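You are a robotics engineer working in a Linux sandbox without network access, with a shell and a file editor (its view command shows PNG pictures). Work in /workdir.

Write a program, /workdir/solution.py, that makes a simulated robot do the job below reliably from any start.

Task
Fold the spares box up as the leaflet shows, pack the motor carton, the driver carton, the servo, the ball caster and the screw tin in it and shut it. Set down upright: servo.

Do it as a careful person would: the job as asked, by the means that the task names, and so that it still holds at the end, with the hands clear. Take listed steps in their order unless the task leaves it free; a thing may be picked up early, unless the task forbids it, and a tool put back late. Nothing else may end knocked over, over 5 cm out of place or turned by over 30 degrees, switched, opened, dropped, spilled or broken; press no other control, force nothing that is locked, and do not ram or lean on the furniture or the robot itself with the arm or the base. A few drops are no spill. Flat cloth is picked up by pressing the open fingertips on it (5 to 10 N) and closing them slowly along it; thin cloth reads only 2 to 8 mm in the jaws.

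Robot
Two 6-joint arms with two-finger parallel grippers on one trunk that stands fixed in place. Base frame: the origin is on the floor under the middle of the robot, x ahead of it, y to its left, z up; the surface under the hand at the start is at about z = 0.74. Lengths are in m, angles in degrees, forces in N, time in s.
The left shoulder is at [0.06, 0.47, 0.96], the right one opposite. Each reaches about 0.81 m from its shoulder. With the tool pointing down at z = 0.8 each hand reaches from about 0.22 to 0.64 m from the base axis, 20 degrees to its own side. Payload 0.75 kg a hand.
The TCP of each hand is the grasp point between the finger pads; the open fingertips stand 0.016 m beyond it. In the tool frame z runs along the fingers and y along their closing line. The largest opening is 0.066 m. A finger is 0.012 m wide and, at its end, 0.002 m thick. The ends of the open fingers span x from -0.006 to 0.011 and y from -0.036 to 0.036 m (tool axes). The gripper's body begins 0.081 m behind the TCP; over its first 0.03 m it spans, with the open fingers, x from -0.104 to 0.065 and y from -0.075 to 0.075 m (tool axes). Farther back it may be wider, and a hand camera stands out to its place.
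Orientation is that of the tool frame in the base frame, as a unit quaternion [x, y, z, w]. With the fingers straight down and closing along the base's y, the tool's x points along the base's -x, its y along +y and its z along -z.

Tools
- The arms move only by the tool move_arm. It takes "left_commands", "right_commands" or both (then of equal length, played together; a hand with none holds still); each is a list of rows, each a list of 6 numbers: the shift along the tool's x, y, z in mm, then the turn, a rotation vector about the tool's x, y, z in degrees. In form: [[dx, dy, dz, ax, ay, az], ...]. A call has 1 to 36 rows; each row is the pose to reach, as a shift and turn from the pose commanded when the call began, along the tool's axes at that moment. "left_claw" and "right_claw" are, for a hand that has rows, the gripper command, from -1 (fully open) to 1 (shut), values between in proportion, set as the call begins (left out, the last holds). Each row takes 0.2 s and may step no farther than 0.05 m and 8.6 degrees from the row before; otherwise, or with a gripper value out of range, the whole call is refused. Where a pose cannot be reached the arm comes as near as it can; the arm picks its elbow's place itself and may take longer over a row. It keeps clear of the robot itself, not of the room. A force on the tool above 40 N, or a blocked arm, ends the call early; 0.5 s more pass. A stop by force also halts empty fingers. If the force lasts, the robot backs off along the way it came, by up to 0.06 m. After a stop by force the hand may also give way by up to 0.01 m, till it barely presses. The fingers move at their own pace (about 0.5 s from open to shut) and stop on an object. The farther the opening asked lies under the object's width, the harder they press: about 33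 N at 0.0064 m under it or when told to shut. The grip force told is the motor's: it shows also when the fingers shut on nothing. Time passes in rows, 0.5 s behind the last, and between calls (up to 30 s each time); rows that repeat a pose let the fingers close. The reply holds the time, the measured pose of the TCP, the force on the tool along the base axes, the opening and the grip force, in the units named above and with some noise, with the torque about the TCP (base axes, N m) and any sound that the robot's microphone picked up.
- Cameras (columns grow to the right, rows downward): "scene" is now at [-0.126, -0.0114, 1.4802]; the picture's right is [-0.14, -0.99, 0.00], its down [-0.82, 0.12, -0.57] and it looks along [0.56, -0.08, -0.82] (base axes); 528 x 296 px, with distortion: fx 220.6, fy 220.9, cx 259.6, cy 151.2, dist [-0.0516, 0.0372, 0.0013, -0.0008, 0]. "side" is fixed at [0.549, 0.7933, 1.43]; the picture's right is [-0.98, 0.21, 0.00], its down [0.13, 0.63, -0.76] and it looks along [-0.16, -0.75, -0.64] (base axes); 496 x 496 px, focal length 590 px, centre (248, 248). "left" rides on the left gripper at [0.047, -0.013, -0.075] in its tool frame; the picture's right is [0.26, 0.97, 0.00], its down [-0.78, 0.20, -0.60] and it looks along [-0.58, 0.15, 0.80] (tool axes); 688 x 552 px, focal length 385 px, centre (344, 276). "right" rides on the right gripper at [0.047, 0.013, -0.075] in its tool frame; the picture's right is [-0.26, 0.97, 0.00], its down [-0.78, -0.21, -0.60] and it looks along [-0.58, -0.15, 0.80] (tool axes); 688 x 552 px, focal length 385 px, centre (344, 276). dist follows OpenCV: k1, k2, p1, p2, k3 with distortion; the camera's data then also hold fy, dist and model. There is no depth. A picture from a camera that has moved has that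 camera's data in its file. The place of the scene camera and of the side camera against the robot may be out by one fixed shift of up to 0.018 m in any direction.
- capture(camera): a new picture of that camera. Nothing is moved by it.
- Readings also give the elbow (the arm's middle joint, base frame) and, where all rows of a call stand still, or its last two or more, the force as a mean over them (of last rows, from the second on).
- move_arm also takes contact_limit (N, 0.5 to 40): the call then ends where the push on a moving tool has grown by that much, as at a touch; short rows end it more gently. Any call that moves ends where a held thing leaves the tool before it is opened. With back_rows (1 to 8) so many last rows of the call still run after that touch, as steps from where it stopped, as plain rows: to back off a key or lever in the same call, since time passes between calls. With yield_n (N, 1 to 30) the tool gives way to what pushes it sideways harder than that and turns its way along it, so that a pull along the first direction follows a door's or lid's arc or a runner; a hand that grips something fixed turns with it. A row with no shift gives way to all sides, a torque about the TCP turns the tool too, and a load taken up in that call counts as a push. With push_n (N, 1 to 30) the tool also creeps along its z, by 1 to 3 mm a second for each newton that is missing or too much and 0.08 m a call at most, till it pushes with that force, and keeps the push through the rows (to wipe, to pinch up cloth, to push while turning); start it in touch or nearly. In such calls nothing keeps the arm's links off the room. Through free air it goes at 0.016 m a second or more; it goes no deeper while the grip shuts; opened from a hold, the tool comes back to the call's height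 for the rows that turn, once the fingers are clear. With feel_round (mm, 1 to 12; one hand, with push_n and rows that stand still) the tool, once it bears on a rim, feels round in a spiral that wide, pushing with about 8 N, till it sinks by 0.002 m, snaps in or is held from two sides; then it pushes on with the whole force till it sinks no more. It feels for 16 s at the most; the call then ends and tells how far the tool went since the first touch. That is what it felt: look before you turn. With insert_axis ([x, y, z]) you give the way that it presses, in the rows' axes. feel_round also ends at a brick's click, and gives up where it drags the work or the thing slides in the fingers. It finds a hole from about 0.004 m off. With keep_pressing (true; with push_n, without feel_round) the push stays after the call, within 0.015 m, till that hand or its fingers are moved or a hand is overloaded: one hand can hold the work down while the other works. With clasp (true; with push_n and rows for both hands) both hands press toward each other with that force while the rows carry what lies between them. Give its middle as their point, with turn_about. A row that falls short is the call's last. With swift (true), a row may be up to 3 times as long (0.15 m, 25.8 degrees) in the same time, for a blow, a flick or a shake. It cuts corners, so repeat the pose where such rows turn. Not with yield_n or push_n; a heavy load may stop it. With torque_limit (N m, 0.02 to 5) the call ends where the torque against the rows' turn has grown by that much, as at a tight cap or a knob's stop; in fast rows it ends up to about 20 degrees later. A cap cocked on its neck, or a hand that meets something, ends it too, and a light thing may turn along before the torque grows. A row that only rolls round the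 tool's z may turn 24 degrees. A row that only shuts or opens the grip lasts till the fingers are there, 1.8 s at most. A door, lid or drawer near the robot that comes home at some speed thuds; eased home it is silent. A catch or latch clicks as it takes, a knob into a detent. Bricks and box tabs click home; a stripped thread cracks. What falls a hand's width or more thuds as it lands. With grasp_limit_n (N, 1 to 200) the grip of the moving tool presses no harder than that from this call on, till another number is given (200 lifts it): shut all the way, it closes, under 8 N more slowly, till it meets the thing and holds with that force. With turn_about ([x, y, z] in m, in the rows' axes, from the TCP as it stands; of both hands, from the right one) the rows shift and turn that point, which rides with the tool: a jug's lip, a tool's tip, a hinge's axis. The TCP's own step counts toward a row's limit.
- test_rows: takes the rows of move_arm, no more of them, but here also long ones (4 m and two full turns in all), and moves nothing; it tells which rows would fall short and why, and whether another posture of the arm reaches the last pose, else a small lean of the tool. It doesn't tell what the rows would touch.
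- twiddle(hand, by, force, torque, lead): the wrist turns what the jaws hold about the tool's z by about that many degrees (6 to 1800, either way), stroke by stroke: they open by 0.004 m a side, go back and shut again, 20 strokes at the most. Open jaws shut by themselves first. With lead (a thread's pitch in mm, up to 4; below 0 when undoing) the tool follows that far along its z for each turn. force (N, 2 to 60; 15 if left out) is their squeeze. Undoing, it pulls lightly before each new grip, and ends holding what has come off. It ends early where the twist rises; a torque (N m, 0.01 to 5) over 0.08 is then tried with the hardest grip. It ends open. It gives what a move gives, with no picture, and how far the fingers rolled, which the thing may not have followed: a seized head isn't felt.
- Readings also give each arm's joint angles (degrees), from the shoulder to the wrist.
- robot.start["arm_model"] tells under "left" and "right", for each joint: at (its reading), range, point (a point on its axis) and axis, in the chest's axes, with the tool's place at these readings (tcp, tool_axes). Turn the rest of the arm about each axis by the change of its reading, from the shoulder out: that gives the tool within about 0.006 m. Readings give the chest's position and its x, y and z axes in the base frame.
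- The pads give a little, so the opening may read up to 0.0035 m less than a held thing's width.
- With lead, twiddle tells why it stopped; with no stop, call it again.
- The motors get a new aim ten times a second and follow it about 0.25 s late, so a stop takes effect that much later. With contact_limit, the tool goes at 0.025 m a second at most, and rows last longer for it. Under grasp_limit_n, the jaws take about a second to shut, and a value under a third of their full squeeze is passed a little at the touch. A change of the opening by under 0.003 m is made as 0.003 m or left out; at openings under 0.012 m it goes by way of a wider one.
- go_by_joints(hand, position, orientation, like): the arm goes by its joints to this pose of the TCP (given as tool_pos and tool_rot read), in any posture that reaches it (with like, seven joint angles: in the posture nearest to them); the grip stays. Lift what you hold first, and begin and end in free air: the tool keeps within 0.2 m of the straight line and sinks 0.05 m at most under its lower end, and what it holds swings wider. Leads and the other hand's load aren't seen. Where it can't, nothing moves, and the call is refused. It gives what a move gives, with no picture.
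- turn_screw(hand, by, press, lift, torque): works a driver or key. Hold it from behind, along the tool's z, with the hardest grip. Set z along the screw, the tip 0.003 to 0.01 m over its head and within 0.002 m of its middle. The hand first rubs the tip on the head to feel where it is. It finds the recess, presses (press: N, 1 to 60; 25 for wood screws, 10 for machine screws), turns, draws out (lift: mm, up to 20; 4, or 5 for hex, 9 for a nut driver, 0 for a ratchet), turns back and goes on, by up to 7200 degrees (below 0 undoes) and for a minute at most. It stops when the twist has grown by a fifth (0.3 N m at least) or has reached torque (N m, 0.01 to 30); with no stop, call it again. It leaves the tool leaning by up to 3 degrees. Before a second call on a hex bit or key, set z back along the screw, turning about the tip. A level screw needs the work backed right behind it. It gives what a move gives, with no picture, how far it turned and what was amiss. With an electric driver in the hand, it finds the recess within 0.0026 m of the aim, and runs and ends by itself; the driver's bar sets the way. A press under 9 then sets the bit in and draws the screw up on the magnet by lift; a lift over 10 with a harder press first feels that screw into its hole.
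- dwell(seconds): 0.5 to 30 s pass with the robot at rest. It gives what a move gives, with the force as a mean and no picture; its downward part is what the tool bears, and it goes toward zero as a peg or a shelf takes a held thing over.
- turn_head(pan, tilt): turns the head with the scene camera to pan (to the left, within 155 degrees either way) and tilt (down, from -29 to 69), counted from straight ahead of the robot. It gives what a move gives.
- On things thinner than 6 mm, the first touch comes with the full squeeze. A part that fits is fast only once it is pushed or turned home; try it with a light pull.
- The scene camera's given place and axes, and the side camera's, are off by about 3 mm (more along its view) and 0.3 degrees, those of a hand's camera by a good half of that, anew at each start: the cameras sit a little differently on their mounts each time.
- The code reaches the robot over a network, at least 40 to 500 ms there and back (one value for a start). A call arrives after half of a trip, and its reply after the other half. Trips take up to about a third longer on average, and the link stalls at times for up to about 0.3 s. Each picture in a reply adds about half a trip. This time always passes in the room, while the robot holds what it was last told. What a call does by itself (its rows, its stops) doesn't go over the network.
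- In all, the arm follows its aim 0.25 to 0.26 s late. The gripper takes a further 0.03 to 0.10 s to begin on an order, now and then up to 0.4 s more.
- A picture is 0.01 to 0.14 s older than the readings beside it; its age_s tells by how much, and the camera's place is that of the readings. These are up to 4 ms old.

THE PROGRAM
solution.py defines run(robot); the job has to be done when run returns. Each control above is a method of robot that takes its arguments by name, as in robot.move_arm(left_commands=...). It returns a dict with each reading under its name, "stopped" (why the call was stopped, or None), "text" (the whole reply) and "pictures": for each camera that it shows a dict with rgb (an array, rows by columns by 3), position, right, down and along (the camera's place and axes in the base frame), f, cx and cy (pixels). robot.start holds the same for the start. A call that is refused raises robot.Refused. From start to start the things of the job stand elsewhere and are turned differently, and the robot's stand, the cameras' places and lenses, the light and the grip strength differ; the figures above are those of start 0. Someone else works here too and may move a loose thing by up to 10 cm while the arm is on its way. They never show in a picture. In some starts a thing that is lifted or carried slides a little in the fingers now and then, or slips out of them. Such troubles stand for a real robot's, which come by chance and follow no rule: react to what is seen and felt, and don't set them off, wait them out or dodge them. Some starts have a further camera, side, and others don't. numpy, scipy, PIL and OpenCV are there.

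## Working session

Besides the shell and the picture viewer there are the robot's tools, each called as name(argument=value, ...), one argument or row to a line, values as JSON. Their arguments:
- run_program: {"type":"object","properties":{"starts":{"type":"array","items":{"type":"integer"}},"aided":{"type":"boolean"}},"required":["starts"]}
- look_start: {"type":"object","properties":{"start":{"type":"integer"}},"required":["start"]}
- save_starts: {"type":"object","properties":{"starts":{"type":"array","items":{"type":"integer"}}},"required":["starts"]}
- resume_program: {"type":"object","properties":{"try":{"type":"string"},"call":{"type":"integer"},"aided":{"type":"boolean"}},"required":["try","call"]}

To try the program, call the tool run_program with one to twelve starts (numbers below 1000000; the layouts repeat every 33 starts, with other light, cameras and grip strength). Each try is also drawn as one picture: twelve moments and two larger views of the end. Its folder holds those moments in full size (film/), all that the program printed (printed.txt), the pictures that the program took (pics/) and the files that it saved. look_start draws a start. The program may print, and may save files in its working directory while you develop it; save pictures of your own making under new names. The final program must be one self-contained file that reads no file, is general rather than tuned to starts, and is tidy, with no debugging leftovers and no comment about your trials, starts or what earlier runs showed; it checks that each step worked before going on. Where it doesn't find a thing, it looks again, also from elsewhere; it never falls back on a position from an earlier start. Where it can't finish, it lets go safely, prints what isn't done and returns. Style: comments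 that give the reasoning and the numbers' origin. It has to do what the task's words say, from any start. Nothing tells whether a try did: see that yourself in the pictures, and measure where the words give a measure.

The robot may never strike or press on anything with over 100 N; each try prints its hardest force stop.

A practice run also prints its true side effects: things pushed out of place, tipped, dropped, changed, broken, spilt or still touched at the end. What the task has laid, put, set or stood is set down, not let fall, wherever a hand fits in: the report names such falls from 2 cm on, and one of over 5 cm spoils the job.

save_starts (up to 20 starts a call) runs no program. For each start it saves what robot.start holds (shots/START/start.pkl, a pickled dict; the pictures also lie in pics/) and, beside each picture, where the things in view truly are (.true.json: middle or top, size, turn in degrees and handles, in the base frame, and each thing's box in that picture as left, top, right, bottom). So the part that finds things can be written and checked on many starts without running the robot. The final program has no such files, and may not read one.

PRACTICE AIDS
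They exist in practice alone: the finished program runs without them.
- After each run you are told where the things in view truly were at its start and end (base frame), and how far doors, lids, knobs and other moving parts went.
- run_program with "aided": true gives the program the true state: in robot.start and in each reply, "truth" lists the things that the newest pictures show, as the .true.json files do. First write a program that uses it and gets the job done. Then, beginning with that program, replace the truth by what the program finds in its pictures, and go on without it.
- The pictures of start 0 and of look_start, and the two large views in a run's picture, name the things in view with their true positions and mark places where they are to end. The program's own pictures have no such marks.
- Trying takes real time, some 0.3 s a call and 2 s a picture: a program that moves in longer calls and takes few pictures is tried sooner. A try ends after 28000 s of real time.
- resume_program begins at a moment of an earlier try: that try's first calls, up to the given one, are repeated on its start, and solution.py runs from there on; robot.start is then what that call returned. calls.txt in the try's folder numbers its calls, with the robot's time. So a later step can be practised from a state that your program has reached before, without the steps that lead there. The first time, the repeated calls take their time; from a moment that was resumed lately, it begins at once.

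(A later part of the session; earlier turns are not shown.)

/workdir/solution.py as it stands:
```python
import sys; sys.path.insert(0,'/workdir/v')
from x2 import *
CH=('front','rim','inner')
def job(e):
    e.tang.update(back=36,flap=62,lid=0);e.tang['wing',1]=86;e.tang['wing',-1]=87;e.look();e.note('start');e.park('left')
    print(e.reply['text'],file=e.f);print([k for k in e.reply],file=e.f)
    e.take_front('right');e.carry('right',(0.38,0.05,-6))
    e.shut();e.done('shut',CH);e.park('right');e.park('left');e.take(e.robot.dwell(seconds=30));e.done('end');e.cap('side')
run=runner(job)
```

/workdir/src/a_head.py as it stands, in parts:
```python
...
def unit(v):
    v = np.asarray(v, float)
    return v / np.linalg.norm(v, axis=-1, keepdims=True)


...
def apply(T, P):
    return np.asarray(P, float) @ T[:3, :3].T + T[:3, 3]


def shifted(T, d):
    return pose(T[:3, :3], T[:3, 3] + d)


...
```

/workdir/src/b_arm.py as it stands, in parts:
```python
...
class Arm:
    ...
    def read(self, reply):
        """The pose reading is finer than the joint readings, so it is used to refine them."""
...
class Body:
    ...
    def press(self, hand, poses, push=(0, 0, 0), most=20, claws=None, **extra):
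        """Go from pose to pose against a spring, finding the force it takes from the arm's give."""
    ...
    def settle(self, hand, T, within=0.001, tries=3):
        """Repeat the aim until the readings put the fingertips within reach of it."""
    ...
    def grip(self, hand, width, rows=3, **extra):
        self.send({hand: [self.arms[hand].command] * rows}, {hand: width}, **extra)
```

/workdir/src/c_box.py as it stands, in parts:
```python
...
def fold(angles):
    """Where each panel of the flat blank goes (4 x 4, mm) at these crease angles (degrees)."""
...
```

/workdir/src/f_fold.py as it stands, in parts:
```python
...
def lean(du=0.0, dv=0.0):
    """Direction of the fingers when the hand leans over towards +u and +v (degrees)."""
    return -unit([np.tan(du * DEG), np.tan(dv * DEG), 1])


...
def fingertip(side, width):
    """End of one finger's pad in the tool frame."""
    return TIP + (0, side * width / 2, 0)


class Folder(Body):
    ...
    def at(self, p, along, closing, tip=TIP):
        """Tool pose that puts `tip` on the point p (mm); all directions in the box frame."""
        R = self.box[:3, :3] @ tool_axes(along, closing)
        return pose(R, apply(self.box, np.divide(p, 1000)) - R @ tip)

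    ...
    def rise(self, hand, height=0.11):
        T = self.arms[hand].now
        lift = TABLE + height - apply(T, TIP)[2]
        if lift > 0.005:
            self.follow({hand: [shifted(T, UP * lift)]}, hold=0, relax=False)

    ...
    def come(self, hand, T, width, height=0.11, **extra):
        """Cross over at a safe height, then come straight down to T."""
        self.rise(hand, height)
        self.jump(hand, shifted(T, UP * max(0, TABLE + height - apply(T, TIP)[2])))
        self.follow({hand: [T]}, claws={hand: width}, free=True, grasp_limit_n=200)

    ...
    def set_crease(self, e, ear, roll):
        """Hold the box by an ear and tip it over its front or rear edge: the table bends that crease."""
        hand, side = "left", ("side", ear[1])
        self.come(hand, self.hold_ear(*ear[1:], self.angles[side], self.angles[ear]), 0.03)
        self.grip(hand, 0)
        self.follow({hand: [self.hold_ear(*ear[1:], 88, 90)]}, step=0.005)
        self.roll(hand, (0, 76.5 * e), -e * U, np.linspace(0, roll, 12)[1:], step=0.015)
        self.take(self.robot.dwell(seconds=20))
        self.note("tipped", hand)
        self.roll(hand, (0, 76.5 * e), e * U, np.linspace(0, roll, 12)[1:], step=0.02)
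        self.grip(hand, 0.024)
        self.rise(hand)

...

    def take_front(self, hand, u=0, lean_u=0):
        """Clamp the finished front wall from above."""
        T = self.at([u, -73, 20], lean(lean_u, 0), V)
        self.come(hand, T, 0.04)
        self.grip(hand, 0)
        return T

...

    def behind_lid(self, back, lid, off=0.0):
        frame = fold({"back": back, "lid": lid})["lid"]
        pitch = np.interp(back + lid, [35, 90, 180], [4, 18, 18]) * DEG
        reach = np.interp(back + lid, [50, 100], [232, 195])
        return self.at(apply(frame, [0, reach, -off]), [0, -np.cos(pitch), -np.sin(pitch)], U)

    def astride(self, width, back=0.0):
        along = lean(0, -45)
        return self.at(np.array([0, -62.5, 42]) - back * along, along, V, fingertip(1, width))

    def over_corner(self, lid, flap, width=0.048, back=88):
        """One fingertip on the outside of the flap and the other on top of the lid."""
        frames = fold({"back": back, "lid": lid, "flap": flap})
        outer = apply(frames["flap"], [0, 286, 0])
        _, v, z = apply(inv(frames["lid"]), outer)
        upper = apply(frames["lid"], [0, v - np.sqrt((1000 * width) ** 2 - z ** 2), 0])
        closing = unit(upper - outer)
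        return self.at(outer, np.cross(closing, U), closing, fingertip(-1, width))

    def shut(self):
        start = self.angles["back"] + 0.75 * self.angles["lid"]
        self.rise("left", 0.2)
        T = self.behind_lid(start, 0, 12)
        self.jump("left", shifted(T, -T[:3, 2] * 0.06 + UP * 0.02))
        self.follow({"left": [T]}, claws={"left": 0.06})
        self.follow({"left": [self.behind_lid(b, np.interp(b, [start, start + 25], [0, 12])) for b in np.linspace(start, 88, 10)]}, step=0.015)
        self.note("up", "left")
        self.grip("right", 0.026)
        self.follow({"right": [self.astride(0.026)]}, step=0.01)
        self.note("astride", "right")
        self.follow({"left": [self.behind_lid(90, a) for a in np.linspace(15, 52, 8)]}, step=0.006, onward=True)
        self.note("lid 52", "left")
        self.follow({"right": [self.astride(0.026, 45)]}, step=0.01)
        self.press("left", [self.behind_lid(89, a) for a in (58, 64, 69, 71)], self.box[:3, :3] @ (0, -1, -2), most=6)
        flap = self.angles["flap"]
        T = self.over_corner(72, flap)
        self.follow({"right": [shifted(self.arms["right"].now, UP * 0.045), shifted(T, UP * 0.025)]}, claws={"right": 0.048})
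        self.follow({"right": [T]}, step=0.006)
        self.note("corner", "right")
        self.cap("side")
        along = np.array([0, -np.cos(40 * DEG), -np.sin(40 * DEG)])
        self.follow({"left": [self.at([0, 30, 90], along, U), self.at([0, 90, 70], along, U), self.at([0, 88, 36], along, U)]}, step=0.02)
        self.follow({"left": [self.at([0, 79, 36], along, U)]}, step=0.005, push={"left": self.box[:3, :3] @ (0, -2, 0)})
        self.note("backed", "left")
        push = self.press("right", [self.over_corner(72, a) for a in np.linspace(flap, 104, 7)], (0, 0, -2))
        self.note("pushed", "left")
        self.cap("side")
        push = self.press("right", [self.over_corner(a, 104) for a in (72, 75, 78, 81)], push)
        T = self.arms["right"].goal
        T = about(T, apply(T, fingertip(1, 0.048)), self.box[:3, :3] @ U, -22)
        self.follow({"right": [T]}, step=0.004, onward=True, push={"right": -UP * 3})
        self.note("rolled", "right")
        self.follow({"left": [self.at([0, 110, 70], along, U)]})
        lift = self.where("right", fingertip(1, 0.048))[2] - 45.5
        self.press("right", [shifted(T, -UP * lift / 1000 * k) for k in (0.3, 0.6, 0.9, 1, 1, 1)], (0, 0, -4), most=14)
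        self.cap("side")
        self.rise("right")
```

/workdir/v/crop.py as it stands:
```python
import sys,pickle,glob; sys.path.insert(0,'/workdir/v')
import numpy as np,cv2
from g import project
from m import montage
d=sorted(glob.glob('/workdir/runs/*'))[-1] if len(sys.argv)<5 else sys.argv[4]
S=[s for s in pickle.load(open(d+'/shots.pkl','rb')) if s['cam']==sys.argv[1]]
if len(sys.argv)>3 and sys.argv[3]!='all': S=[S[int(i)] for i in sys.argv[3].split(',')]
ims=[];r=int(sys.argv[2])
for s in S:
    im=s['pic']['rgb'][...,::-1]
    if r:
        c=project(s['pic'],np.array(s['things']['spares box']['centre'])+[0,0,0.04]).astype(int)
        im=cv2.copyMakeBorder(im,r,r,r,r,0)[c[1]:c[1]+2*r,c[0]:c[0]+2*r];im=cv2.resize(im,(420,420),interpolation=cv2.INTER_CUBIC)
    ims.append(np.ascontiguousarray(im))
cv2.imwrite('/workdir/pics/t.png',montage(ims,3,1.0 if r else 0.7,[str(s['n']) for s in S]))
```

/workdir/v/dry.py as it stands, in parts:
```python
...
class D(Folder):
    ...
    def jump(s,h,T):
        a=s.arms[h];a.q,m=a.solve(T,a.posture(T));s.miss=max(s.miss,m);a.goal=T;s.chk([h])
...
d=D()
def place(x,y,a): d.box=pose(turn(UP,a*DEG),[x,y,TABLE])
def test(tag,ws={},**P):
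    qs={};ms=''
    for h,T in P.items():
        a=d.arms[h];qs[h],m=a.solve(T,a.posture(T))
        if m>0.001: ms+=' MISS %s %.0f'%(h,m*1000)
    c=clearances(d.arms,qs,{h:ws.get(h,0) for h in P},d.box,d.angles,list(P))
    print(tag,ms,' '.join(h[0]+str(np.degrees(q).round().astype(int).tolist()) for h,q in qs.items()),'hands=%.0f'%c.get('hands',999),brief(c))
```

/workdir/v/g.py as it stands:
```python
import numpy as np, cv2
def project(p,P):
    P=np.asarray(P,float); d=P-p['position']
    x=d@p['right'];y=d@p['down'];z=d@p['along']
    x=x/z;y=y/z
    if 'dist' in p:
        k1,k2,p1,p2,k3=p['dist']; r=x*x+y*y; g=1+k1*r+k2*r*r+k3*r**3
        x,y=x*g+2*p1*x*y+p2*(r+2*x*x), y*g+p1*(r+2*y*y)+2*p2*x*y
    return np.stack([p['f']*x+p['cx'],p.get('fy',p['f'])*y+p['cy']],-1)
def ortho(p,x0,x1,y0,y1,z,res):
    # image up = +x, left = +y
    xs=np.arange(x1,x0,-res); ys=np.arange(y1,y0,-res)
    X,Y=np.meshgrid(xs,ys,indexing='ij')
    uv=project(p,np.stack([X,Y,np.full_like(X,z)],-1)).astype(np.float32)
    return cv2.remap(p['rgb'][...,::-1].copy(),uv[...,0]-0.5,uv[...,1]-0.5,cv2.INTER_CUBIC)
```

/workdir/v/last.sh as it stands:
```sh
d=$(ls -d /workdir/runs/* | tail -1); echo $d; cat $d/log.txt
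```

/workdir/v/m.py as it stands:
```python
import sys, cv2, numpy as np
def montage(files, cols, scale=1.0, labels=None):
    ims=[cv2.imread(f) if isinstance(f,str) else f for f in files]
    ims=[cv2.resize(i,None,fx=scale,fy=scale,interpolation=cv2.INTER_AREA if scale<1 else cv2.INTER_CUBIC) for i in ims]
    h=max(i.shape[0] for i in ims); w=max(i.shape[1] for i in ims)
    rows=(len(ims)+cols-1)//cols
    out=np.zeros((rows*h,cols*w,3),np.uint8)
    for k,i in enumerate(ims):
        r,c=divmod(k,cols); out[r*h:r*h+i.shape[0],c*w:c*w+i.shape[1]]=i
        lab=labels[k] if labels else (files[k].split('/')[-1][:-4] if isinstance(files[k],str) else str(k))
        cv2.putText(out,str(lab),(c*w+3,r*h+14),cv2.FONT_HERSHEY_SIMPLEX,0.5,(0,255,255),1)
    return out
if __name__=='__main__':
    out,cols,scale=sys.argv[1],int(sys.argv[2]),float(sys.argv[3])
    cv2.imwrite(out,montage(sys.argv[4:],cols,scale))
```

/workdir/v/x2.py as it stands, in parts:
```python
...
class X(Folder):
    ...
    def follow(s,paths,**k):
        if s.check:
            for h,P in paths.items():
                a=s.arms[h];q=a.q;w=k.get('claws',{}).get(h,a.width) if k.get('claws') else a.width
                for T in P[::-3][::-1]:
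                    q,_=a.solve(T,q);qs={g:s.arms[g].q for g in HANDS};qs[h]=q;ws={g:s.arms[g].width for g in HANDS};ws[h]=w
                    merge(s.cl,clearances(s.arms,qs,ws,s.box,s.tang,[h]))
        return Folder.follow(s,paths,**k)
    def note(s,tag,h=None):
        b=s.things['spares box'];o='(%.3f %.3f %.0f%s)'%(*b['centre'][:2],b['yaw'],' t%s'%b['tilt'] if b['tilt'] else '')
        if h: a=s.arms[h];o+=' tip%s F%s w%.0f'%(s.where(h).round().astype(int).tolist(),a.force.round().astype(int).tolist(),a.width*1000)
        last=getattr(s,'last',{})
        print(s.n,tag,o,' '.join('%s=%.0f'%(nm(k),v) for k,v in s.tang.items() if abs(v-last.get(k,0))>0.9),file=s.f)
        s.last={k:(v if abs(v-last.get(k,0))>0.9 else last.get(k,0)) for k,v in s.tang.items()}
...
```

```bash
cd /workdir && sh v/last.sh; python3 v/crop.py side 100
```

```text
/workdir/runs/043_start15
   # 0 taken
1 start (0.358 0.000 0) flap=62 nW=87 fW=85 back=36
clock: 1045.5
left_tool_pos: [0.328, 0.3267, 0.9707]
left_tool_rot: [0.288, 0.95, -0.061, 0.107]
left_contact_force: [3.8, -0.2, -0.8]
left_moment: [0.08, 0.24, -0.06]
left_width: 0.0237
left_grip_force: 0.0
left_joint angles: [24.7, -15.8, 0.0, 125.4, 6.1, 57.5, -11.7]
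left_elbow: [0.0378, 0.4799, 1.2649]
right_tool_pos: [0.3345, -0.3303, 0.9669]
right_tool_rot: [-0.33, 0.94, 0.024, 0.085]
right_contact_force: [11.6, 6.3, 0.0]
right_moment: [0.04, 0.08, 0.0]
right_width: 0.0511
right_grip_force: 0.0
right_joint angles: [25.9, -12.9, 0.0, 122.8, 1.9, 60.1, -13.6]
right_elbow: [0.0521, -0.4739, 1.2659]
chest position: [0.0, -0.0001, 0.9601]
chest axes: [[1.0, 0.0, 0.0], [0.0, 1.0, 0.0], [0.0, 0.0, 1.0]]
head pan, tilt: [20.0, 60.1]
stops so far: 2, the hardest at 45 N
['stopped', 'text', 'clock', 'left_tool_pos', 'left_tool_rot', 'left_contact_force', 'left_moment', 'left_width', 'left_grip_force', 'left_joint angles', 'left_elbow', 'right_tool_pos', 'right_tool_rot', 'right_contact_force', 'right_moment', 'right_width', 'right_grip_force', 'right_joint angles', 'right_elbow', 'chest position', 'chest axes', 'head pan, tilt', 'stops so far', 'truth', 'pictures']
10 up (0.380 0.050 -6) tip[2, 68, 119] F[6, 1, -2] w60 lid=9 back=90 rim=80 inner=101 front=90 fS=89 nS=89 fBE=84 nBE=84
12 astride (0.379 0.047 -6) tip[0, -73, 28] F[1, 3, -4] w26 lid=7 inner=100
13 lid 52 (0.379 0.047 -6) tip[3, 21, 94] F[0, 1, 0] w60 lid=51 fBE=90
15   press [-1. -1. -2.] [2. 0. 0.] (0.379 0.043 -6) tip[2, 17, 88] F[-7, 5, 7] w60 lid=55
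16   press [-1. -1. -1.] [ 1.  0. -1.] (0.379 0.043 -6) tip[1, 13, 81] F[-6, 7, 8] w60 lid=62 fW=86
17   press [-1. -0. -1.] [ 1. -0.  0.] (0.379 0.043 -6) tip[1, 10, 76] F[-7, 8, 9] w60 lid=68
18   press [-1.  0. -2.] [ 2. -1.  3.] (0.379 0.043 -6) tip[2, 8, 76] F[-7, 6, 10] w60 flap=61
20 corner (0.384 0.094 -4) tip[3, -51, 84] F[9, 12, 2] w48 flap=-81 lid=91 fW=87
23 backed (0.384 0.116 -3) tip[6, 74, 53] F[-6, 5, 6] w60 flap=-32 back=88
24   press [ 0.  0. -2.] [ 0. -0.  0.] (0.384 0.116 -3) tip[0, -50, 85] F[-6, -11, -2] w48 
25   press [-1. -1.  1.] [-1. -1. -7.] (0.384 0.116 -3) tip[-1, -49, 76] F[15, 22, -3] w48 
26   press [-1. -1.  3.] [-1. -1. -4.] (0.384 0.116 -3) tip[-1, -47, 78] F[15, 22, -4] w48 
27   press [-1. -1.  3.] [-0. -1. -2.] (0.384 0.116 -3) tip[0, -44, 79] F[15, 22, -3] w48 
28   press [-0. -0.  2.] [-1. -1.  1.] (0.384 0.116 -3) tip[-1, -42, 81] F[-7, -10, -2] w48 
29   press [-0. -1.  2.] [2. 1. 2.] (0.384 0.116 -3) tip[2, -38, 81] F[-14, -20, 0] w48 
30   press [-0.  0.  1.] [-0. -1.  1.] (0.384 0.116 -3) tip[0, -37, 79] F[-13, -21, 0] w48 
30 pushed (0.384 0.116 -3) tip[7, 73, 53] F[-4, 2, 5] w60 
32   press [-1. -1.  2.] [1. 1. 0.] (0.384 0.116 -3) tip[0, -35, 78] F[-13, -18, 1] w48 
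33   press [-1. -1.  3.] [-0. -1. -3.] (0.384 0.116 -3) tip[0, -39, 69] F[14, 21, -4] w48 
34   press [-1. -1.  3.] [ 1. -0. -0.] (0.384 0.116 -3) tip[1, -39, 66] F[13, 20, -4] w48 
35   press [-1. -2.  4.] [-0.  0. -1.] (0.384 0.116 -3) tip[0, -40, 59] F[14, 18, -5] w48 
36 rolled (0.384 0.116 -3) tip[-1, -42, 63] F[-14, -22, 0] w48 flap=-27
38   press [-0.  0. -1.] [-1. -2. -7.] (0.384 0.116 -3) tip[0, -43, 58] F[17, 28, 1] w48 flap=-9 nBE=89
39   press [-0. -0. -1.] [-1.  1. -1.] (0.384 0.116 -3) tip[-1, -40, 59] F[-8, -16, 0] w48 flap=-12
40   press [-0. -1. -1.] [-0.  1.  0.] (0.384 0.116 -3) tip[-1, -40, 56] F[-5, -7, 7] w48 flap=-2
41   press [-0. -1. -1.] [-0.  1.  1.] (0.384 0.116 -3) tip[-1, -40, 55] F[-14, -22, 5] w48 flap=2
42   press [-0. -1. -2.] [-0.  0.  0.] (0.384 0.116 -3) tip[0, -41, 54] F[15, 28, 0] w48 flap=6 lid=90
43   press [ 0. -0. -2.] [-0. -0.  0.] (0.384 0.116 -3) tip[0, -41, 54] F[1, 1, 6] w48 
46 shut (0.384 0.116 -3) flap=-9 lid=78 back=86
      near: r:limdeg=2 r:fing-lid=0 r:fing-flap=0 l:fing-back=0 l:body-lid=0 l:fing-lid=0 l:body-flap=0 l:fing-flap=0 l:body-nW=9 l:body-fW=10
52 end (0.384 0.115 -4) flap=-13 lid=56 fW=86 back=52 fBE=88 nBE=86
      near: r:limdeg=1 r:elbowdeg=9 r:fing-flap=6
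```

View /workdir/pics/t.png

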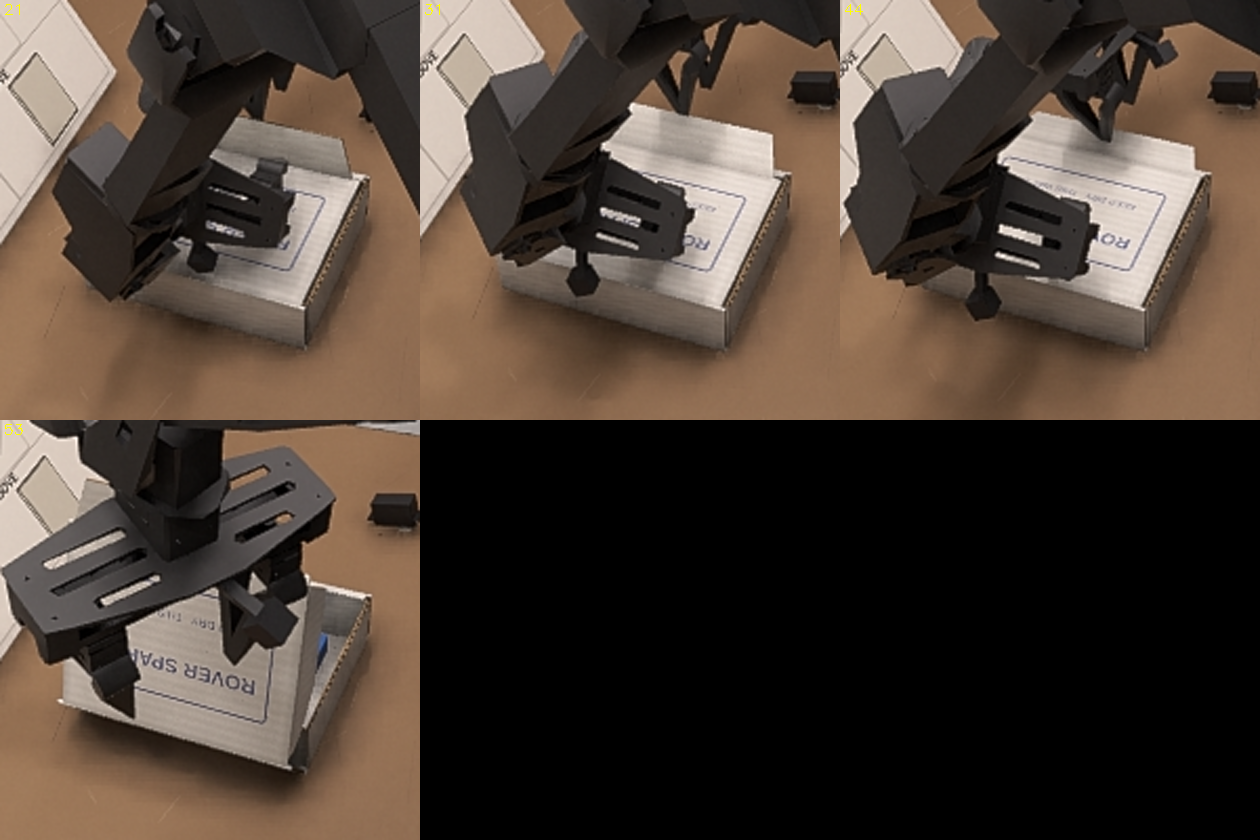

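```bash
cd /workdir && python3 - <<'EOF'
s=open('src/f_fold.py').read()
i=s.index('    def astride(');j=s.index('    def over_corner(')
s=s[:i]+'''    def before_front(self, off=0.0, height=24):
        return self.at([0, -78.5 - off, height], lean(0, -45), -U)

'''+s[j:]
i=s.index('        self.grip("right", 0.026)\n        self.follow({"right": [self.astride');j=s.index('        self.follow({"right": [T]}, step=0.006)')
s=s[:i]+'''        self.grip("right", 0.024)
        self.rise("right", 0.07)
        self.follow({"right": [self.before_front(45, 75), self.before_front(25)]}, claws={"right": 0.06})
        self.note("off", "right")
        self.follow({"right": [self.before_front()]}, step=0.006, push={"right": self.box[:3, :3] @ (0, 2, 0)})
        self.note("stop", "right")
        self.follow({"left": [self.behind_lid(90, a) for a in np.linspace(15, 58, 8)]}, step=0.006, onward=True)
        self.note("lid 58", "left")
        self.press("left", [self.behind_lid(89, a) for a in (64, 69, 72, 72)], self.box[:3, :3] @ (0, -1, -2), most=6)
        flap = self.angles["flap"]
        T = self.over_corner(72, flap)
        self.follow({"right": [self.before_front(50), self.before_front(50, 125), shifted(T, UP * 0.04)]}, claws={"right": 0.048})
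        self.note("above", "right")
'''+s[j:]
s=s.replace("np.linspace(start, 88, 10)]}, step=0.015)","np.linspace(start, 90, 10)]}, step=0.015)")
s=s.replace("self.box[:3, :3] @ U, -22)","self.box[:3, :3] @ U, -18)")
s=s.replace('''    def take_front(self, hand, u=0, lean_u=0):''','''    def take_front(self, hand, u=0, width=0.03):''').replace("self.at([u, -73, 20], lean(lean_u, 0), V)\n        self.come(hand, T, 0.04)","self.at([u, -73, 22], -Z, V)\n        self.come(hand, T, width)")
open('src/f_fold.py','w').write(s)
EOF
sed -i '/e.reply\[.text.\]/d' solution.py
```

```text
(no output)
```

resume_program(
  try="042_start15",
  call=428,
  aided=true,
)

```text
start 15: the program ran to its end; ended at 1157 s after 55 calls; force stops 0; side effects: sp servo was dropped, not set down; picture: runs/044_start15/film.png
truly, at the start (base frame, m): spares box middle [0.398, 0.004, 0.741], turned 11.0 degrees; motor carton middle [0.591, -0.226, 0.755], turned -20.0 degrees; spares box inside top [0.398, 0.006, 0.743], turned 11.0 degrees; driver carton middle [0.447, -0.222, 0.749], turned -128.0 degrees; servo middle [0.388, -0.228, 0.755], turned -94.0 degrees; ball caster middle [0.555, -0.151, 0.751], turned -4.0 degrees; screw tin middle [0.309, -0.207, 0.75], turned -152.0 degrees; spares box back wall middle [0.38, 0.102, 0.741], turned to -0.0 degrees (shut 90.0, open 0.0); spares box left side middle [0.286, -0.017, 0.741], turned to 0.0 degrees (shut 90.0, open 0.0); spares box left back ear middle [0.268, 0.08, 0.741], turned to 0.0 degrees (shut 90.0, open 0.0); spares box front wall middle [0.417, -0.093, 0.741], turned to -0.0 degrees (shut 90.0, open 0.0); spares box right side middle [0.511, 0.026, 0.741], turned to 0.0 degrees (shut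 90.0, open 0.0); spares box left front ear middle [0.305, -0.117, 0.741], turned to -0.0 degrees (shut 90.0, open 0.0); spares box lid middle [0.363, 0.194, 0.741], turned to 0.0 degrees (shut 90.0, open 0.0); spares box right back ear middle [0.492, 0.123, 0.741], turned to 0.0 degrees (shut 90.0, open 0.0); spares box wall top middle [0.422, -0.119, 0.741], turned to -0.0 degrees (shut 90.0, open 0.0)
truly, at the end (base frame, m): spares box middle [0.392, 0.054, 0.741], turned -4.0 degrees; motor carton middle [0.443, 0.058, 0.758], turned 86.0 degrees; spares box inside top [0.392, 0.055, 0.743], turned -4.0 degrees; driver carton middle [0.345, 0.036, 0.752], turned -94.0 degrees; servo middle [0.3, -0.117, 0.755], turned 174.0 degrees; ball caster middle [0.397, 0.095, 0.754], turned 86.0 degrees; screw tin middle [0.347, 0.094, 0.753], turned -112.0 degrees; red plug middle [0.281, -0.33, 0.746], turned -90.0 degrees; spares box lid flap middle [0.396, 0.111, 0.925], turned to 43.9 degrees (shut 90.0, open 0.0); orange plug middle [0.281, -0.375, 0.746], turned -90.0 degrees; spares box lid middle [0.398, 0.142, 0.846], turned to 52.8 degrees (shut 90.0, open 0.0); spares box left lid wing middle [0.309, 0.131, 0.845], turned to 87.3 degrees (shut 90.0, open 0.0); red lead middle [0.405, -0.332, 0.743]; orange lead middle [0.405, -0.377, 0.743]; yellow plug middle [0.281, -0.42, 0.746], turned -90.0 degrees; yellow lead middle [0.405, -0.422, 0.743]
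truly, parts that move: spares box back wall turns from 90 (shut) to 0 (open) degrees: -0 at the start, -0 to 90.6 on the way, 50.5 at the end; spares box left side turns from 90 (shut) to 0 (open) degrees: 0 at the start, 0 to 88.8 on the way, 88.8 at the end; spares box left back ear turns from 90 (shut) to 0 (open) degrees: 0 at the start, 0 to 90.4 on the way, 85.9 at the end; spares box front wall turns from 90 (shut) to 0 (open) degrees: -0 at the start, -0 to 90.6 on the way, 89.4 at the end; spares box right side turns from 90 (shut) to 0 (open) degrees: 0 at the start, 0 to 88.7 on the way, 88.7 at the end; spares box left front ear turns from 90 (shut) to 0 (open) degrees: -0 at the start, -0 to -0 on the way, -0 at the end; spares box lid turns from 90 (shut) to 0 (open) degrees: 0 at the start, -0.6 to 90.2 on the way, 52.8 at the end; spares box right back ear turns from 90 (shut) to 0 (open) degrees: 0 at the start, 0 to 90.4 on the way, 89 at the end
```

```bash
cd /workdir && sh v/last.sh; python3 v/crop.py side 100
```

```text
/workdir/runs/044_start15
   # 0 taken
1 start (0.358 0.000 0) flap=62 nW=87 fW=85 back=36
11 up (0.379 0.050 -6) tip[2, 64, 119] F[4, 0, -2] w60 lid=12 back=91 rim=80 inner=100 front=90 fS=89 nS=89 fBE=84 nBE=84
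14 off (0.379 0.050 -6) tip[2, -103, 26] F[-1, -1, 2] w60 inner=99 fBE=90
15 stop (0.380 0.058 -6) tip[4, -73, 45] F[-9, -14, 6] w60 lid=17 front=90
16 lid 58 (0.381 0.059 -6) tip[3, 17, 87] F[2, 2, 0] w60 lid=63 fW=86
17   press [-1.  0. -1.] [-0. -1. -1.] (0.381 0.059 -6) tip[0, 12, 80] F[-6, 6, 9] w60 lid=69 nBE=90
18   press [-1.  0. -2.] [ 4. -0.  5.] (0.381 0.059 -6) tip[4, 10, 80] F[-6, 7, 12] w60 flap=61
19   press [-1. -1. -5.] [ 6. -0.  7.] (0.381 0.060 -6) tip[6, 9, 79] F[-7, 9, 16] w60 flap=50 lid=76 back=85 fBE=89
20   press [-1. -2. -6.] [4. 0. 6.] (0.381 0.060 -6) tip[4, 9, 78] F[7, 2, 16] w60 flap=49 front=90
21 above (0.385 0.063 -5) tip[-1, -50, 125] F[-9, -15, -3] w48 lid=83 back=90
22 corner (0.385 0.063 -5) tip[0, -49, 83] F[6, 9, 1] w48 
25 backed (0.391 0.054 -4) tip[7, 75, 54] F[-8, 8, 6] w60 flap=53 lid=70 fBE=90
26   press [ 0. -0. -1.] [-1. -0. -2.] (0.391 0.053 -4) tip[-1, -50, 82] F[14, 21, -2] w48 
27   press [-0. -0.  1.] [-1. -2. -6.] (0.391 0.053 -4) tip[-1, -50, 77] F[15, 22, -2] w48 flap=54 lid=73
28   press [-0. -0.  2.] [ 0. -1. -3.] (0.391 0.053 -4) tip[0, -47, 79] F[14, 22, -2] w48 flap=60
29   press [-0.  0.  3.] [ 0. -2. -2.] (0.391 0.053 -4) tip[0, -46, 79] F[12, 15, -3] w48 flap=66 lid=72
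30   press [-0. -0.  3.] [ 1.  0. -0.] (0.391 0.053 -4) tip[1, -41, 80] F[-9, -15, 1] w48 flap=71 lid=74
31   press [-0.  1.  1.] [ 1. -0.  3.] (0.391 0.053 -4) tip[1, -39, 82] F[-13, -21, 0] w48 flap=69
32   press [-0.  1.  1.] [1. 1. 1.] (0.391 0.053 -4) tip[1, -36, 80] F[-14, -22, 1] w48 flap=62 lid=78
32 pushed (0.391 0.053 -4) tip[8, 74, 54] F[-5, 5, 5] w60 
34   press [-1. -0.  1.] [ 1.  1. -0.] (0.391 0.053 -4) tip[0, -35, 78] F[7, 10, -3] w48 
35   press [-1. -1.  2.] [-2.  1. -2.] (0.391 0.053 -4) tip[-2, -37, 70] F[14, 21, -2] w48 flap=58 lid=83
36   press [-0. -0.  1.] [-2.  1.  2.] (0.391 0.053 -4) tip[-2, -38, 68] F[13, 18, -2] w48 flap=50 lid=84
37   press [ 0.  1. -1.] [1. 2. 6.] (0.392 0.054 -4) tip[1, -38, 65] F[10, 16, 1] w48 flap=40 lid=86
38 rolled (0.392 0.054 -4) tip[-1, -43, 61] F[-15, -25, 1] w48 flap=51 lid=83
40   press [ 0.  0. -2.] [-1. -1. -4.] (0.392 0.054 -4) tip[-1, -42, 59] F[16, 26, 0] w48 flap=45 lid=87 back=88
41   press [-0. -0. -2.] [ 0.  0. -0.] (0.392 0.054 -4) tip[0, -41, 58] F[-14, -21, 6] w48 flap=44
42   press [ 0.  0. -3.] [-0.  0.  2.] (0.392 0.054 -4) tip[0, -41, 56] F[3, 7, 10] w48 flap=33 lid=88
43   press [ 0.  0. -4.] [-0.  1.  2.] (0.392 0.054 -4) tip[0, -40, 54] F[3, 8, 12] w48 flap=24 lid=90 back=87
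44   press [ 0.  0. -4.] [-0.  1.  2.] (0.392 0.054 -4) tip[0, -40, 54] F[-13, -19, 8] w48 flap=23
45   press [ 1.  0. -5.] [-0.  1.  1.] (0.392 0.054 -4) tip[0, -40, 54] F[-11, -18, 9] w48 flap=21
48 shut (0.392 0.054 -4) flap=43 lid=69 back=84 fBE=89 nBE=89
      near: r:limdeg=10 r:fing-lid=0 r:body-flap=5 r:fing-flap=0 l:fing-back=0 l:body-lid=0 l:fing-lid=0 l:body-flap=1 l:fing-flap=0 l:body-nW=9 l:body-fW=10
54 end (0.392 0.054 -4) flap=44 lid=53 fW=86 back=50 nBE=86
      near: r:limdeg=12 r:fing-flap=4
```

```bash
cd /workdir && python3 - <<'EOF'
s=open('src/f_fold.py').read()
s=s.replace('''step=0.006, push={"right": self.box[:3, :3] @ (0, 2, 0)})''','''step=0.006)
        self.settle("right", self.before_front())''')
s=s.replace('''step=0.005, push={"left": self.box[:3, :3] @ (0, -2, 0)})''','''step=0.005)''')
open('src/f_fold.py','w').write(s)
EOF
```

```text
(no output)
```

resume_program(
  try="042_start15",
  call=428,
  aided=true,
)

```text
start 15: the program ran to its end; ended at 1162 s after 58 calls; force stops 0; side effects: sp servo was dropped, not set down; servo was let fall 10 cm into its place; picture: runs/045_start15/film.png
truly, at the start (base frame, m): spares box middle [0.398, 0.004, 0.741], turned 11.0 degrees; motor carton middle [0.591, -0.226, 0.755], turned -20.0 degrees; spares box inside top [0.398, 0.006, 0.743], turned 11.0 degrees; driver carton middle [0.447, -0.222, 0.749], turned -128.0 degrees; servo middle [0.388, -0.228, 0.755], turned -94.0 degrees; ball caster middle [0.555, -0.151, 0.751], turned -4.0 degrees; screw tin middle [0.309, -0.207, 0.75], turned -152.0 degrees; spares box back wall middle [0.38, 0.102, 0.741], turned to -0.0 degrees (shut 90.0, open 0.0); spares box left side middle [0.286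, -0.017, 0.741], turned to 0.0 degrees (shut 90.0, open 0.0); spares box left back ear middle [0.268, 0.08, 0.741], turned to 0.0 degrees (shut 90.0, open 0.0); spares box front wall middle [0.417, -0.093, 0.741], turned to -0.0 degrees (shut 90.0, open 0.0); spares box right side middle [0.511, 0.026, 0.741], turned to 0.0 degrees (shut 90.0, open 0.0); spares box left front ear middle [0.305, -0.117, 0.741], turned to -0.0 degrees (shut 90.0, open 0.0); spares box lid middle [0.363, 0.194, 0.741], turned to 0.0 degrees (shut 90.0, open 0.0); spares box right back ear middle [0.492, 0.123, 0.741], turned to 0.0 degrees (shut 90.0, open 0.0); spares box wall top middle [0.422, -0.119, 0.741], turned to -0.0 degrees (shut 90.0, open 0.0)
truly, at the end (base frame, m): spares box middle [0.382, 0.047, 0.741], turned -5.0 degrees; motor carton middle [0.435, 0.049, 0.758], turned 85.0 degrees; spares box inside top [0.382, 0.048, 0.743], turned -5.0 degrees; driver carton middle [0.335, 0.029, 0.752], turned -95.0 degrees; servo middle [0.3, -0.117, 0.755], turned 174.0 degrees; ball caster middle [0.388, 0.086, 0.754], turned 85.0 degrees; screw tin middle [0.339, 0.086, 0.753], turned -113.0 degrees; red plug middle [0.281, -0.33, 0.746], turned -90.0 degrees; spares box lid flap middle [0.388, 0.111, 0.927], turned to 43.2 degrees (shut 90.0, open 0.0); orange plug middle [0.281, -0.375, 0.746], turned -90.0 degrees; spares box lid middle [0.391, 0.139, 0.846], turned to 50.5 degrees (shut 90.0, open 0.0); spares box left lid wing middle [0.302, 0.13, 0.846], turned to 87.3 degrees (shut 90.0, open 0.0); red lead middle [0.405, -0.332, 0.743]; orange lead middle [0.405, -0.377, 0.743]; yellow plug middle [0.281, -0.42, 0.746], turned -90.0 degrees; yellow lead middle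 [0.405, -0.422, 0.743]
truly, parts that move: spares box back wall turns from 90 (shut) to 0 (open) degrees: -0 at the start, -0 to 90.6 on the way, 50.1 at the end; spares box left side turns from 90 (shut) to 0 (open) degrees: 0 at the start, 0 to 88.9 on the way, 88.9 at the end; spares box left back ear turns from 90 (shut) to 0 (open) degrees: 0 at the start, 0 to 91.4 on the way, 85.9 at the end; spares box front wall turns from 90 (shut) to 0 (open) degrees: -0 at the start, -0 to 89.6 on the way, 89.5 at the end; spares box right side turns from 90 (shut) to 0 (open) degrees: 0 at the start, 0 to 88.7 on the way, 88.7 at the end; spares box left front ear turns from 90 (shut) to 0 (open) degrees: -0 at the start, -0 to -0 on the way, -0 at the end; spares box lid turns from 90 (shut) to 0 (open) degrees: 0 at the start, -0.6 to 88.8 on the way, 50.5 at the end; spares box right back ear turns from 90 (shut) to 0 (open) degrees: 0 at the start, 0 to 91.4 on the way, 89 at the end
```

```bash
cd /workdir && sh v/last.sh; python3 v/crop.py side 100
```

```text
/workdir/runs/045_start15
   # 0 taken
1 start (0.358 0.000 0) flap=62 nW=87 fW=85 back=36
12 up (0.380 0.050 -6) tip[3, 65, 119] F[3, 0, 1] w60 lid=11 back=91 rim=80 inner=100 front=90 fS=89 nS=89 fBE=84 nBE=84
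15 off (0.379 0.050 -6) tip[1, -104, 25] F[1, -1, 1] w60 inner=99 fBE=90
19 stop (0.380 0.055 -6) tip[1, -79, 24] F[0, -2, 0] w60 lid=15
20 lid 58 (0.380 0.055 -6) tip[2, 18, 86] F[-4, 2, 0] w60 lid=62 fW=86
21   press [-0. -1. -2.] [-1. -0. -1.] (0.380 0.055 -6) tip[-1, 12, 80] F[-8, 6, 8] w60 lid=67 nBE=90
22   press [-0. -1. -2.] [-1. -0. -0.] (0.380 0.055 -6) tip[-1, 10, 75] F[-7, 5, 8] w60 lid=72
23   press [-0. -0. -1.] [-0. -0. -0.] (0.380 0.056 -6) tip[0, 8, 72] F[-7, 6, 8] w60 lid=74
24   press [-0. -0. -1.] [-0.  1. -2.] (0.380 0.056 -6) tip[0, 9, 70] F[-6, 2, 7] w60 lid=75
25 above (0.381 0.056 -6) tip[-1, -50, 124] F[-2, -4, -2] w48 
26 corner (0.381 0.056 -6) tip[-1, -49, 82] F[-3, -4, -1] w48 
29 backed (0.383 0.048 -6) tip[5, 82, 41] F[-2, 6, 5] w60 flap=66 lid=70
30   press [ 0.  0. -2.] [-0. -1. -1.] (0.383 0.048 -5) tip[0, -51, 83] F[4, 4, -4] w48 flap=65
31   press [-0.  0.  1.] [-1. -3. -6.] (0.383 0.048 -5) tip[0, -51, 77] F[14, 20, -2] w48 flap=67 lid=73
32   press [-1. -0.  2.] [ 1. -1. -3.] (0.383 0.048 -5) tip[1, -47, 79] F[15, 22, -2] w48 lid=74
33   press [-1.  0.  2.] [ 0. -1. -1.] (0.383 0.048 -5) tip[0, -45, 80] F[15, 20, -2] w48 lid=76
34   press [-0.  0.  2.] [-0.  0.  1.] (0.383 0.048 -5) tip[0, -41, 81] F[-10, -14, 3] w48 flap=62 lid=77
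35   press [-0.  1.  1.] [ 1. -2.  1.] (0.383 0.048 -5) tip[2, -40, 80] F[-12, -22, 2] w49 
36   press [-0.  2.  1.] [ 3. -4. -1.] (0.383 0.048 -5) tip[3, -40, 77] F[-12, -24, 2] w49 lid=79
36 pushed (0.383 0.048 -5) tip[5, 82, 41] F[0, 6, 5] w60 
38   press [-0.  3.  0.] [ 3. -2.  1.] (0.383 0.048 -5) tip[3, -38, 79] F[-9, -22, 0] w50 back=89
39   press [-1.  3.  2.] [ 2. -3. -4.] (0.383 0.048 -5) tip[2, -41, 68] F[14, 13, -2] w50 flap=52 lid=85
40   press [-1.  4.  1.] [ 1. -2.  1.] (0.383 0.048 -5) tip[1, -41, 67] F[11, 9, -1] w50 flap=44 lid=87 back=88
41   press [-0.  5. -1.] [ 2. -1.  5.] (0.383 0.048 -5) tip[2, -40, 64] F[10, 4, 4] w50 flap=30 lid=89
42 rolled (0.383 0.047 -5) tip[-1, -44, 61] F[-15, -24, 1] w48 flap=48 lid=84 back=91 fBE=91 nBE=91
44   press [ 0.  0. -3.] [-1. -2. -4.] (0.383 0.047 -5) tip[-1, -43, 59] F[16, 24, 0] w48 flap=42 lid=85
45   press [-1. -1. -2.] [ 1.  1. -1.] (0.383 0.048 -5) tip[1, -40, 58] F[-14, -22, 4] w48 flap=37 lid=87 back=89 fBE=90 nBE=90
46   press [-1. -1. -2.] [1. 0. 1.] (0.383 0.048 -5) tip[1, -41, 55] F[-8, -13, 8] w48 flap=27
47   press [-1. -1. -3.] [0. 0. 2.] (0.383 0.048 -5) tip[0, -41, 54] F[4, 6, 11] w48 flap=24 fBE=90 nBE=90
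48   press [-0. -0. -4.] [1. 0. 1.] (0.383 0.048 -5) tip[1, -41, 54] F[-1, -1, 8] w48 flap=22
49   press [-1. -0. -4.] [1. 0. 1.] (0.383 0.048 -5) tip[1, -41, 54] F[-4, -8, 10] w48 flap=21
52 shut (0.382 0.047 -5) flap=42 lid=70 back=84 fBE=89 nBE=89
      near: r:limdeg=10 r:fing-lid=0 r:body-flap=7 r:fing-flap=0 l:fing-back=0 l:body-lid=0 l:fing-lid=0 l:body-flap=0 l:fing-flap=0 l:body-nW=9 l:body-fW=10
57 end (0.382 0.047 -5) flap=43 lid=50 fW=86 back=50 nBE=86
```

```bash
cd /workdir
python3 - <<'EOF'
s=open('src/f_fold.py').read()
i=s.index('    def behind_lid(')
s=s[:i]+'''    def behind_lid(self, back, lid, off=0.0):
        frame = fold({"back": back, "lid": lid})["lid"]
        pitch = np.interp(back + lid, [35, 100], [2, 35]) * DEG
        reach = np.interp(back + lid, [50, 100], [232, 205])
        return self.at(apply(frame, [0, reach, -off]), [0, -np.cos(pitch), -np.sin(pitch)], Z)

    def over_hinge(self, lid, off=0.0, width=0.06):
        """One fingertip on the lid and the other behind the back wall."""
        frame = fold({"back": 90, "lid": lid})["lid"]
        lower = np.array([0, 78.5 + off, 36])
        _, v, z = apply(inv(frame), lower)
        upper = apply(frame, [0, v + np.sqrt((1000 * width) ** 2 - z ** 2), 0])
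        closing = unit(upper - lower)
        return self.at(upper, np.cross(U, closing), closing, fingertip(1, width))

    def before_front(self, off=0.0, height=24):
        return self.at([0, -78.5 - off, height], lean(0, -45), -U)

    def shoehorn(self, v, tilt, height=50):
        return self.at([0, v - 2, height], lean(0, -tilt), V)

    def shut(self):
        start = self.angles["back"] + 0.75 * self.angles["lid"]
        self.rise("left", 0.2)
        T = self.behind_lid(start, 0, 12)
        self.jump("left", shifted(T, -T[:3, 2] * 0.06 + UP * 0.02))
        self.follow({"left": [T]}, claws={"left": 0})
        self.follow({"left": [self.behind_lid(b, np.interp(b, [start, start + 25], [0, 12])) for b in np.linspace(start, 90, 10)]}, step=0.015)
        self.note("up", "left")
        self.grip("right", 0.024)
        self.rise("right", 0.07)
        self.follow({"right": [self.before_front(45, 75), self.before_front(25)]}, claws={"right": 0.06})
        self.follow({"right": [self.before_front(4)]}, step=0.006)
        self.settle("right", self.before_front(3))
        self.note("stop", "right")
        T = self.arms["left"].goal
        self.follow({"left": [shifted(T, -T[:3, 1] * 0.03)]}, claws={"left": 0.06}, step=0.01)
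        self.note("open", "left")
        self.follow({"left": [self.over_hinge(a, np.interp(a, [15, 50], [12, 0])) for a in np.linspace(20, 56, 8)]}, step=0.006, onward=True)
        self.note("lid 56", "left")
        push = self.press("left", [self.over_hinge(a) for a in (62, 67, 70, 70)], self.box[:3, :3] @ (0, -1, -3), most=10)
        self.follow({"right": [self.before_front(40), self.shoehorn(-115, 10)]}, claws={"right": 0})
        self.follow({"right": [self.shoehorn(-97, 8)]}, step=0.01)
        self.note("ready", "right")
        self.cap("side")
        self.press("right", [self.shoehorn(v, t) for v, t in ((-90, 8), (-84, 10), (-78, 13), (-72, 16), (-66, 20), (-64, 20), (-64, 20))], self.box[:3, :3] @ (0, 2, 0))
        self.note("pushed", "left")
        self.cap("side")
        push = self.press("left", [self.over_hinge(a) for a in (74, 78, 81, 83, 83)], push, most=18)
        self.follow({"right": [self.shoehorn(-72, 28, 75), self.shoehorn(-45, 28, 75)]}, step=0.015)
        self.note("out", "right")
        self.press("right", [self.shoehorn(-45, 28, z) for z in (62, 54, 48, 46, 46)], (0, 0, -4), most=14)
        self.follow({"left": [shifted(self.arms["left"].now, self.box[:3, :3] @ (0, 0.02, 0.05))]})
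        self.note("left off", "right")
        self.cap("side")
        self.rise("right")
'''
open('src/f_fold.py','w').write(s)
EOF
cat > /tmp/d3.py <<'EOF'
import sys; sys.path.insert(0,'/workdir/v')
from dry import *
TRAY={'front':90,'rim':90,'inner':90,('side',1):89,('side',-1):89,**{('ear',s,-1):90 for s in (1,-1)},**{('ear',s,1):82 for s in (1,-1)},('wing',1):87,('wing',-1):87}
for pl in [(0.38,0.05,-6)]:
    place(*pl);d.angles={**{n:0 for n in CREASES},**TRAY}
    for b,l in ((36,0),(60,12),(90,12),):
        d.angles.update(back=b,lid=l,flap=62);test(' lid %d %d'%(b,l),dict(left=.0,right=.01),left=d.behind_lid(b,l),right=d.at([0,-73,20],-Z,V))
    for l in (20,56,70):
        d.angles.update(back=90,lid=l,flap=62);test('%d'%l,dict(left=.06,right=.06),left=d.over_hinge(l,np.interp(l,[15,50],[12,0])),right=d.before_front())
    for l,a,v,t,z in ((70,62,-92,8,50),(70,100,-64,20,50),(83,98,-64,20,50),(83,98,-45,28,62)):
        d.angles.update(back=90,lid=l,flap=a);test('%d %d'%(l,a),dict(left=.06,right=.0),left=d.over_hinge(l),right=d.shoehorn(v,t,z))
EOF
python3 /tmp/d3.py
```

```text
 lid 36 0  l[0, 46, 114, 84, 89, 109] r[55, 52, 62, 0, 66, 61] hands=199 l:fing-lid=0 r:fing-front=0 r:fing-rim=1 r:fing-inner=0
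 lid 60 12  l[14, 28, 118, 85, 68, 127] r[55, 52, 62, 0, 66, 61] hands=125 l:fing-lid=0 r:fing-front=0 r:fing-rim=1 r:fing-inner=0
 lid 90 12  l[28, 24, 112, 77, 51, 145] r[55, 52, 62, 0, 66, 61] hands=55 l:fing-lid=0 r:fing-front=0 r:fing-rim=1 r:fing-inner=0
20  l[24, 38, 114, 92, 59, 122] r[45, 39, 104, 90, 27, -120] hands=146 l:fing-lid=0 r:fing-front=0 r:fing-rim=1 r:fing-inner=0 r:fing-nFE=0 r:fing-fFE=0
56  l[33, 32, 109, 69, 41, 152] r[45, 39, 104, 90, 27, -120] hands=115 l:fing-back=1 l:fing-lid=0 r:fing-front=0 r:fing-rim=1 r:fing-inner=0 r:fing-nFE=0 r:fing-fFE=0
70  MISS left 8 l[38, 31, 103, 45, 37, 175] r[45, 39, 104, 90, 27, -120] hands=101 l:limdeg=0 l:fing-back=0 l:fing-lid=0 r:fing-front=0 r:fing-rim=1 r:fing-inner=0 r:fing-flap=2 r:fing-nFE=0 r:fing-fFE=0
70 62  MISS left 8 l[38, 31, 103, 45, 37, 175] r[52, 41, 78, 5, 55, 55] hands=62 l:limdeg=0 l:fing-back=0 l:fing-lid=0 r:fing-flap=2
70 100  MISS left 8 l[38, 31, 103, 45, 37, 175] r[51, 40, 83, 16, 42, 46] hands=55 l:limdeg=0 l:fing-back=0 l:fing-lid=0 r:fing-rim=2 r:fing-inner=3 r:fing-flap=0
83 98  l[43, 33, 96, 22, 42, -159] r[51, 40, 83, 16, 42, 46] hands=29 l:fing-back=1 l:fing-lid=0 r:fing-rim=2 r:fing-inner=3 r:fing-lid=0 r:fing-flap=0
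83 98  l[43, 33, 96, 22, 42, -159] r[50, 39, 85, 27, 36, 37] hands=32 l:fing-back=1 l:fing-lid=0 r:fing-lid=0
```

```bash
cd /workdir && python3 - <<'EOF'
s=open('src/f_fold.py').read()
s=s.replace("[0, -np.cos(pitch), -np.sin(pitch)], Z)","[0, -np.cos(pitch), -np.sin(pitch)], -Z)")
s=s.replace("return self.at(upper, np.cross(U, closing), closing, fingertip(1, width))","return self.at(upper, np.cross(U, closing), -closing, fingertip(-1, width))")
s=s.replace("shifted(T, -T[:3, 1] * 0.03)","shifted(T, T[:3, 1] * 0.03)")
open('src/f_fold.py','w').write(s)
EOF
python3 /tmp/d3.py | cut -c1-110
```

```text
 lid 36 0  l[1, 47, 112, 84, 90, -69] r[55, 52, 62, 0, 66, 61] hands=199 l:fing-lid=0 r:fing-front=0 r:fing-ri
 lid 60 12  l[14, 29, 116, 84, 69, -52] r[55, 52, 62, 0, 66, 61] hands=125 l:fing-lid=0 r:fing-front=0 r:fing-
 lid 90 12  l[28, 26, 109, 76, 52, -33] r[55, 52, 62, 0, 66, 61] hands=55 l:fing-lid=0 r:fing-front=0 r:fing-r
20  l[23, 39, 111, 91, 59, -56] r[45, 39, 104, 90, 27, -120] hands=146 l:fing-lid=0 r:fing-front=0 r:fing-rim=
56  l[32, 33, 106, 67, 41, -27] r[45, 39, 104, 90, 27, -120] hands=115 l:fing-back=1 l:fing-lid=0 r:fing-front
70  l[37, 32, 101, 44, 39, -2] r[45, 39, 104, 90, 27, -120] hands=102 l:fing-back=1 l:fing-lid=0 r:fing-front=
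70 62  l[37, 32, 101, 44, 39, -2] r[52, 41, 78, 5, 55, 55] hands=63 l:fing-back=1 l:fing-lid=0 r:fing-flap=2
70 100  l[37, 32, 101, 44, 39, -2] r[51, 40, 83, 16, 42, 46] hands=56 l:fing-back=1 l:fing-lid=0 r:fing-rim=2 
83 98  l[42, 34, 94, 22, 43, 21] r[51, 40, 83, 16, 42, 46] hands=29 l:fing-back=1 l:fing-lid=0 r:fing-rim=2 r:
83 98  l[42, 34, 94, 22, 43, 21] r[50, 39, 85, 27, 36, 37] hands=32 l:fing-back=1 l:fing-lid=0 r:fing-lid=0
```

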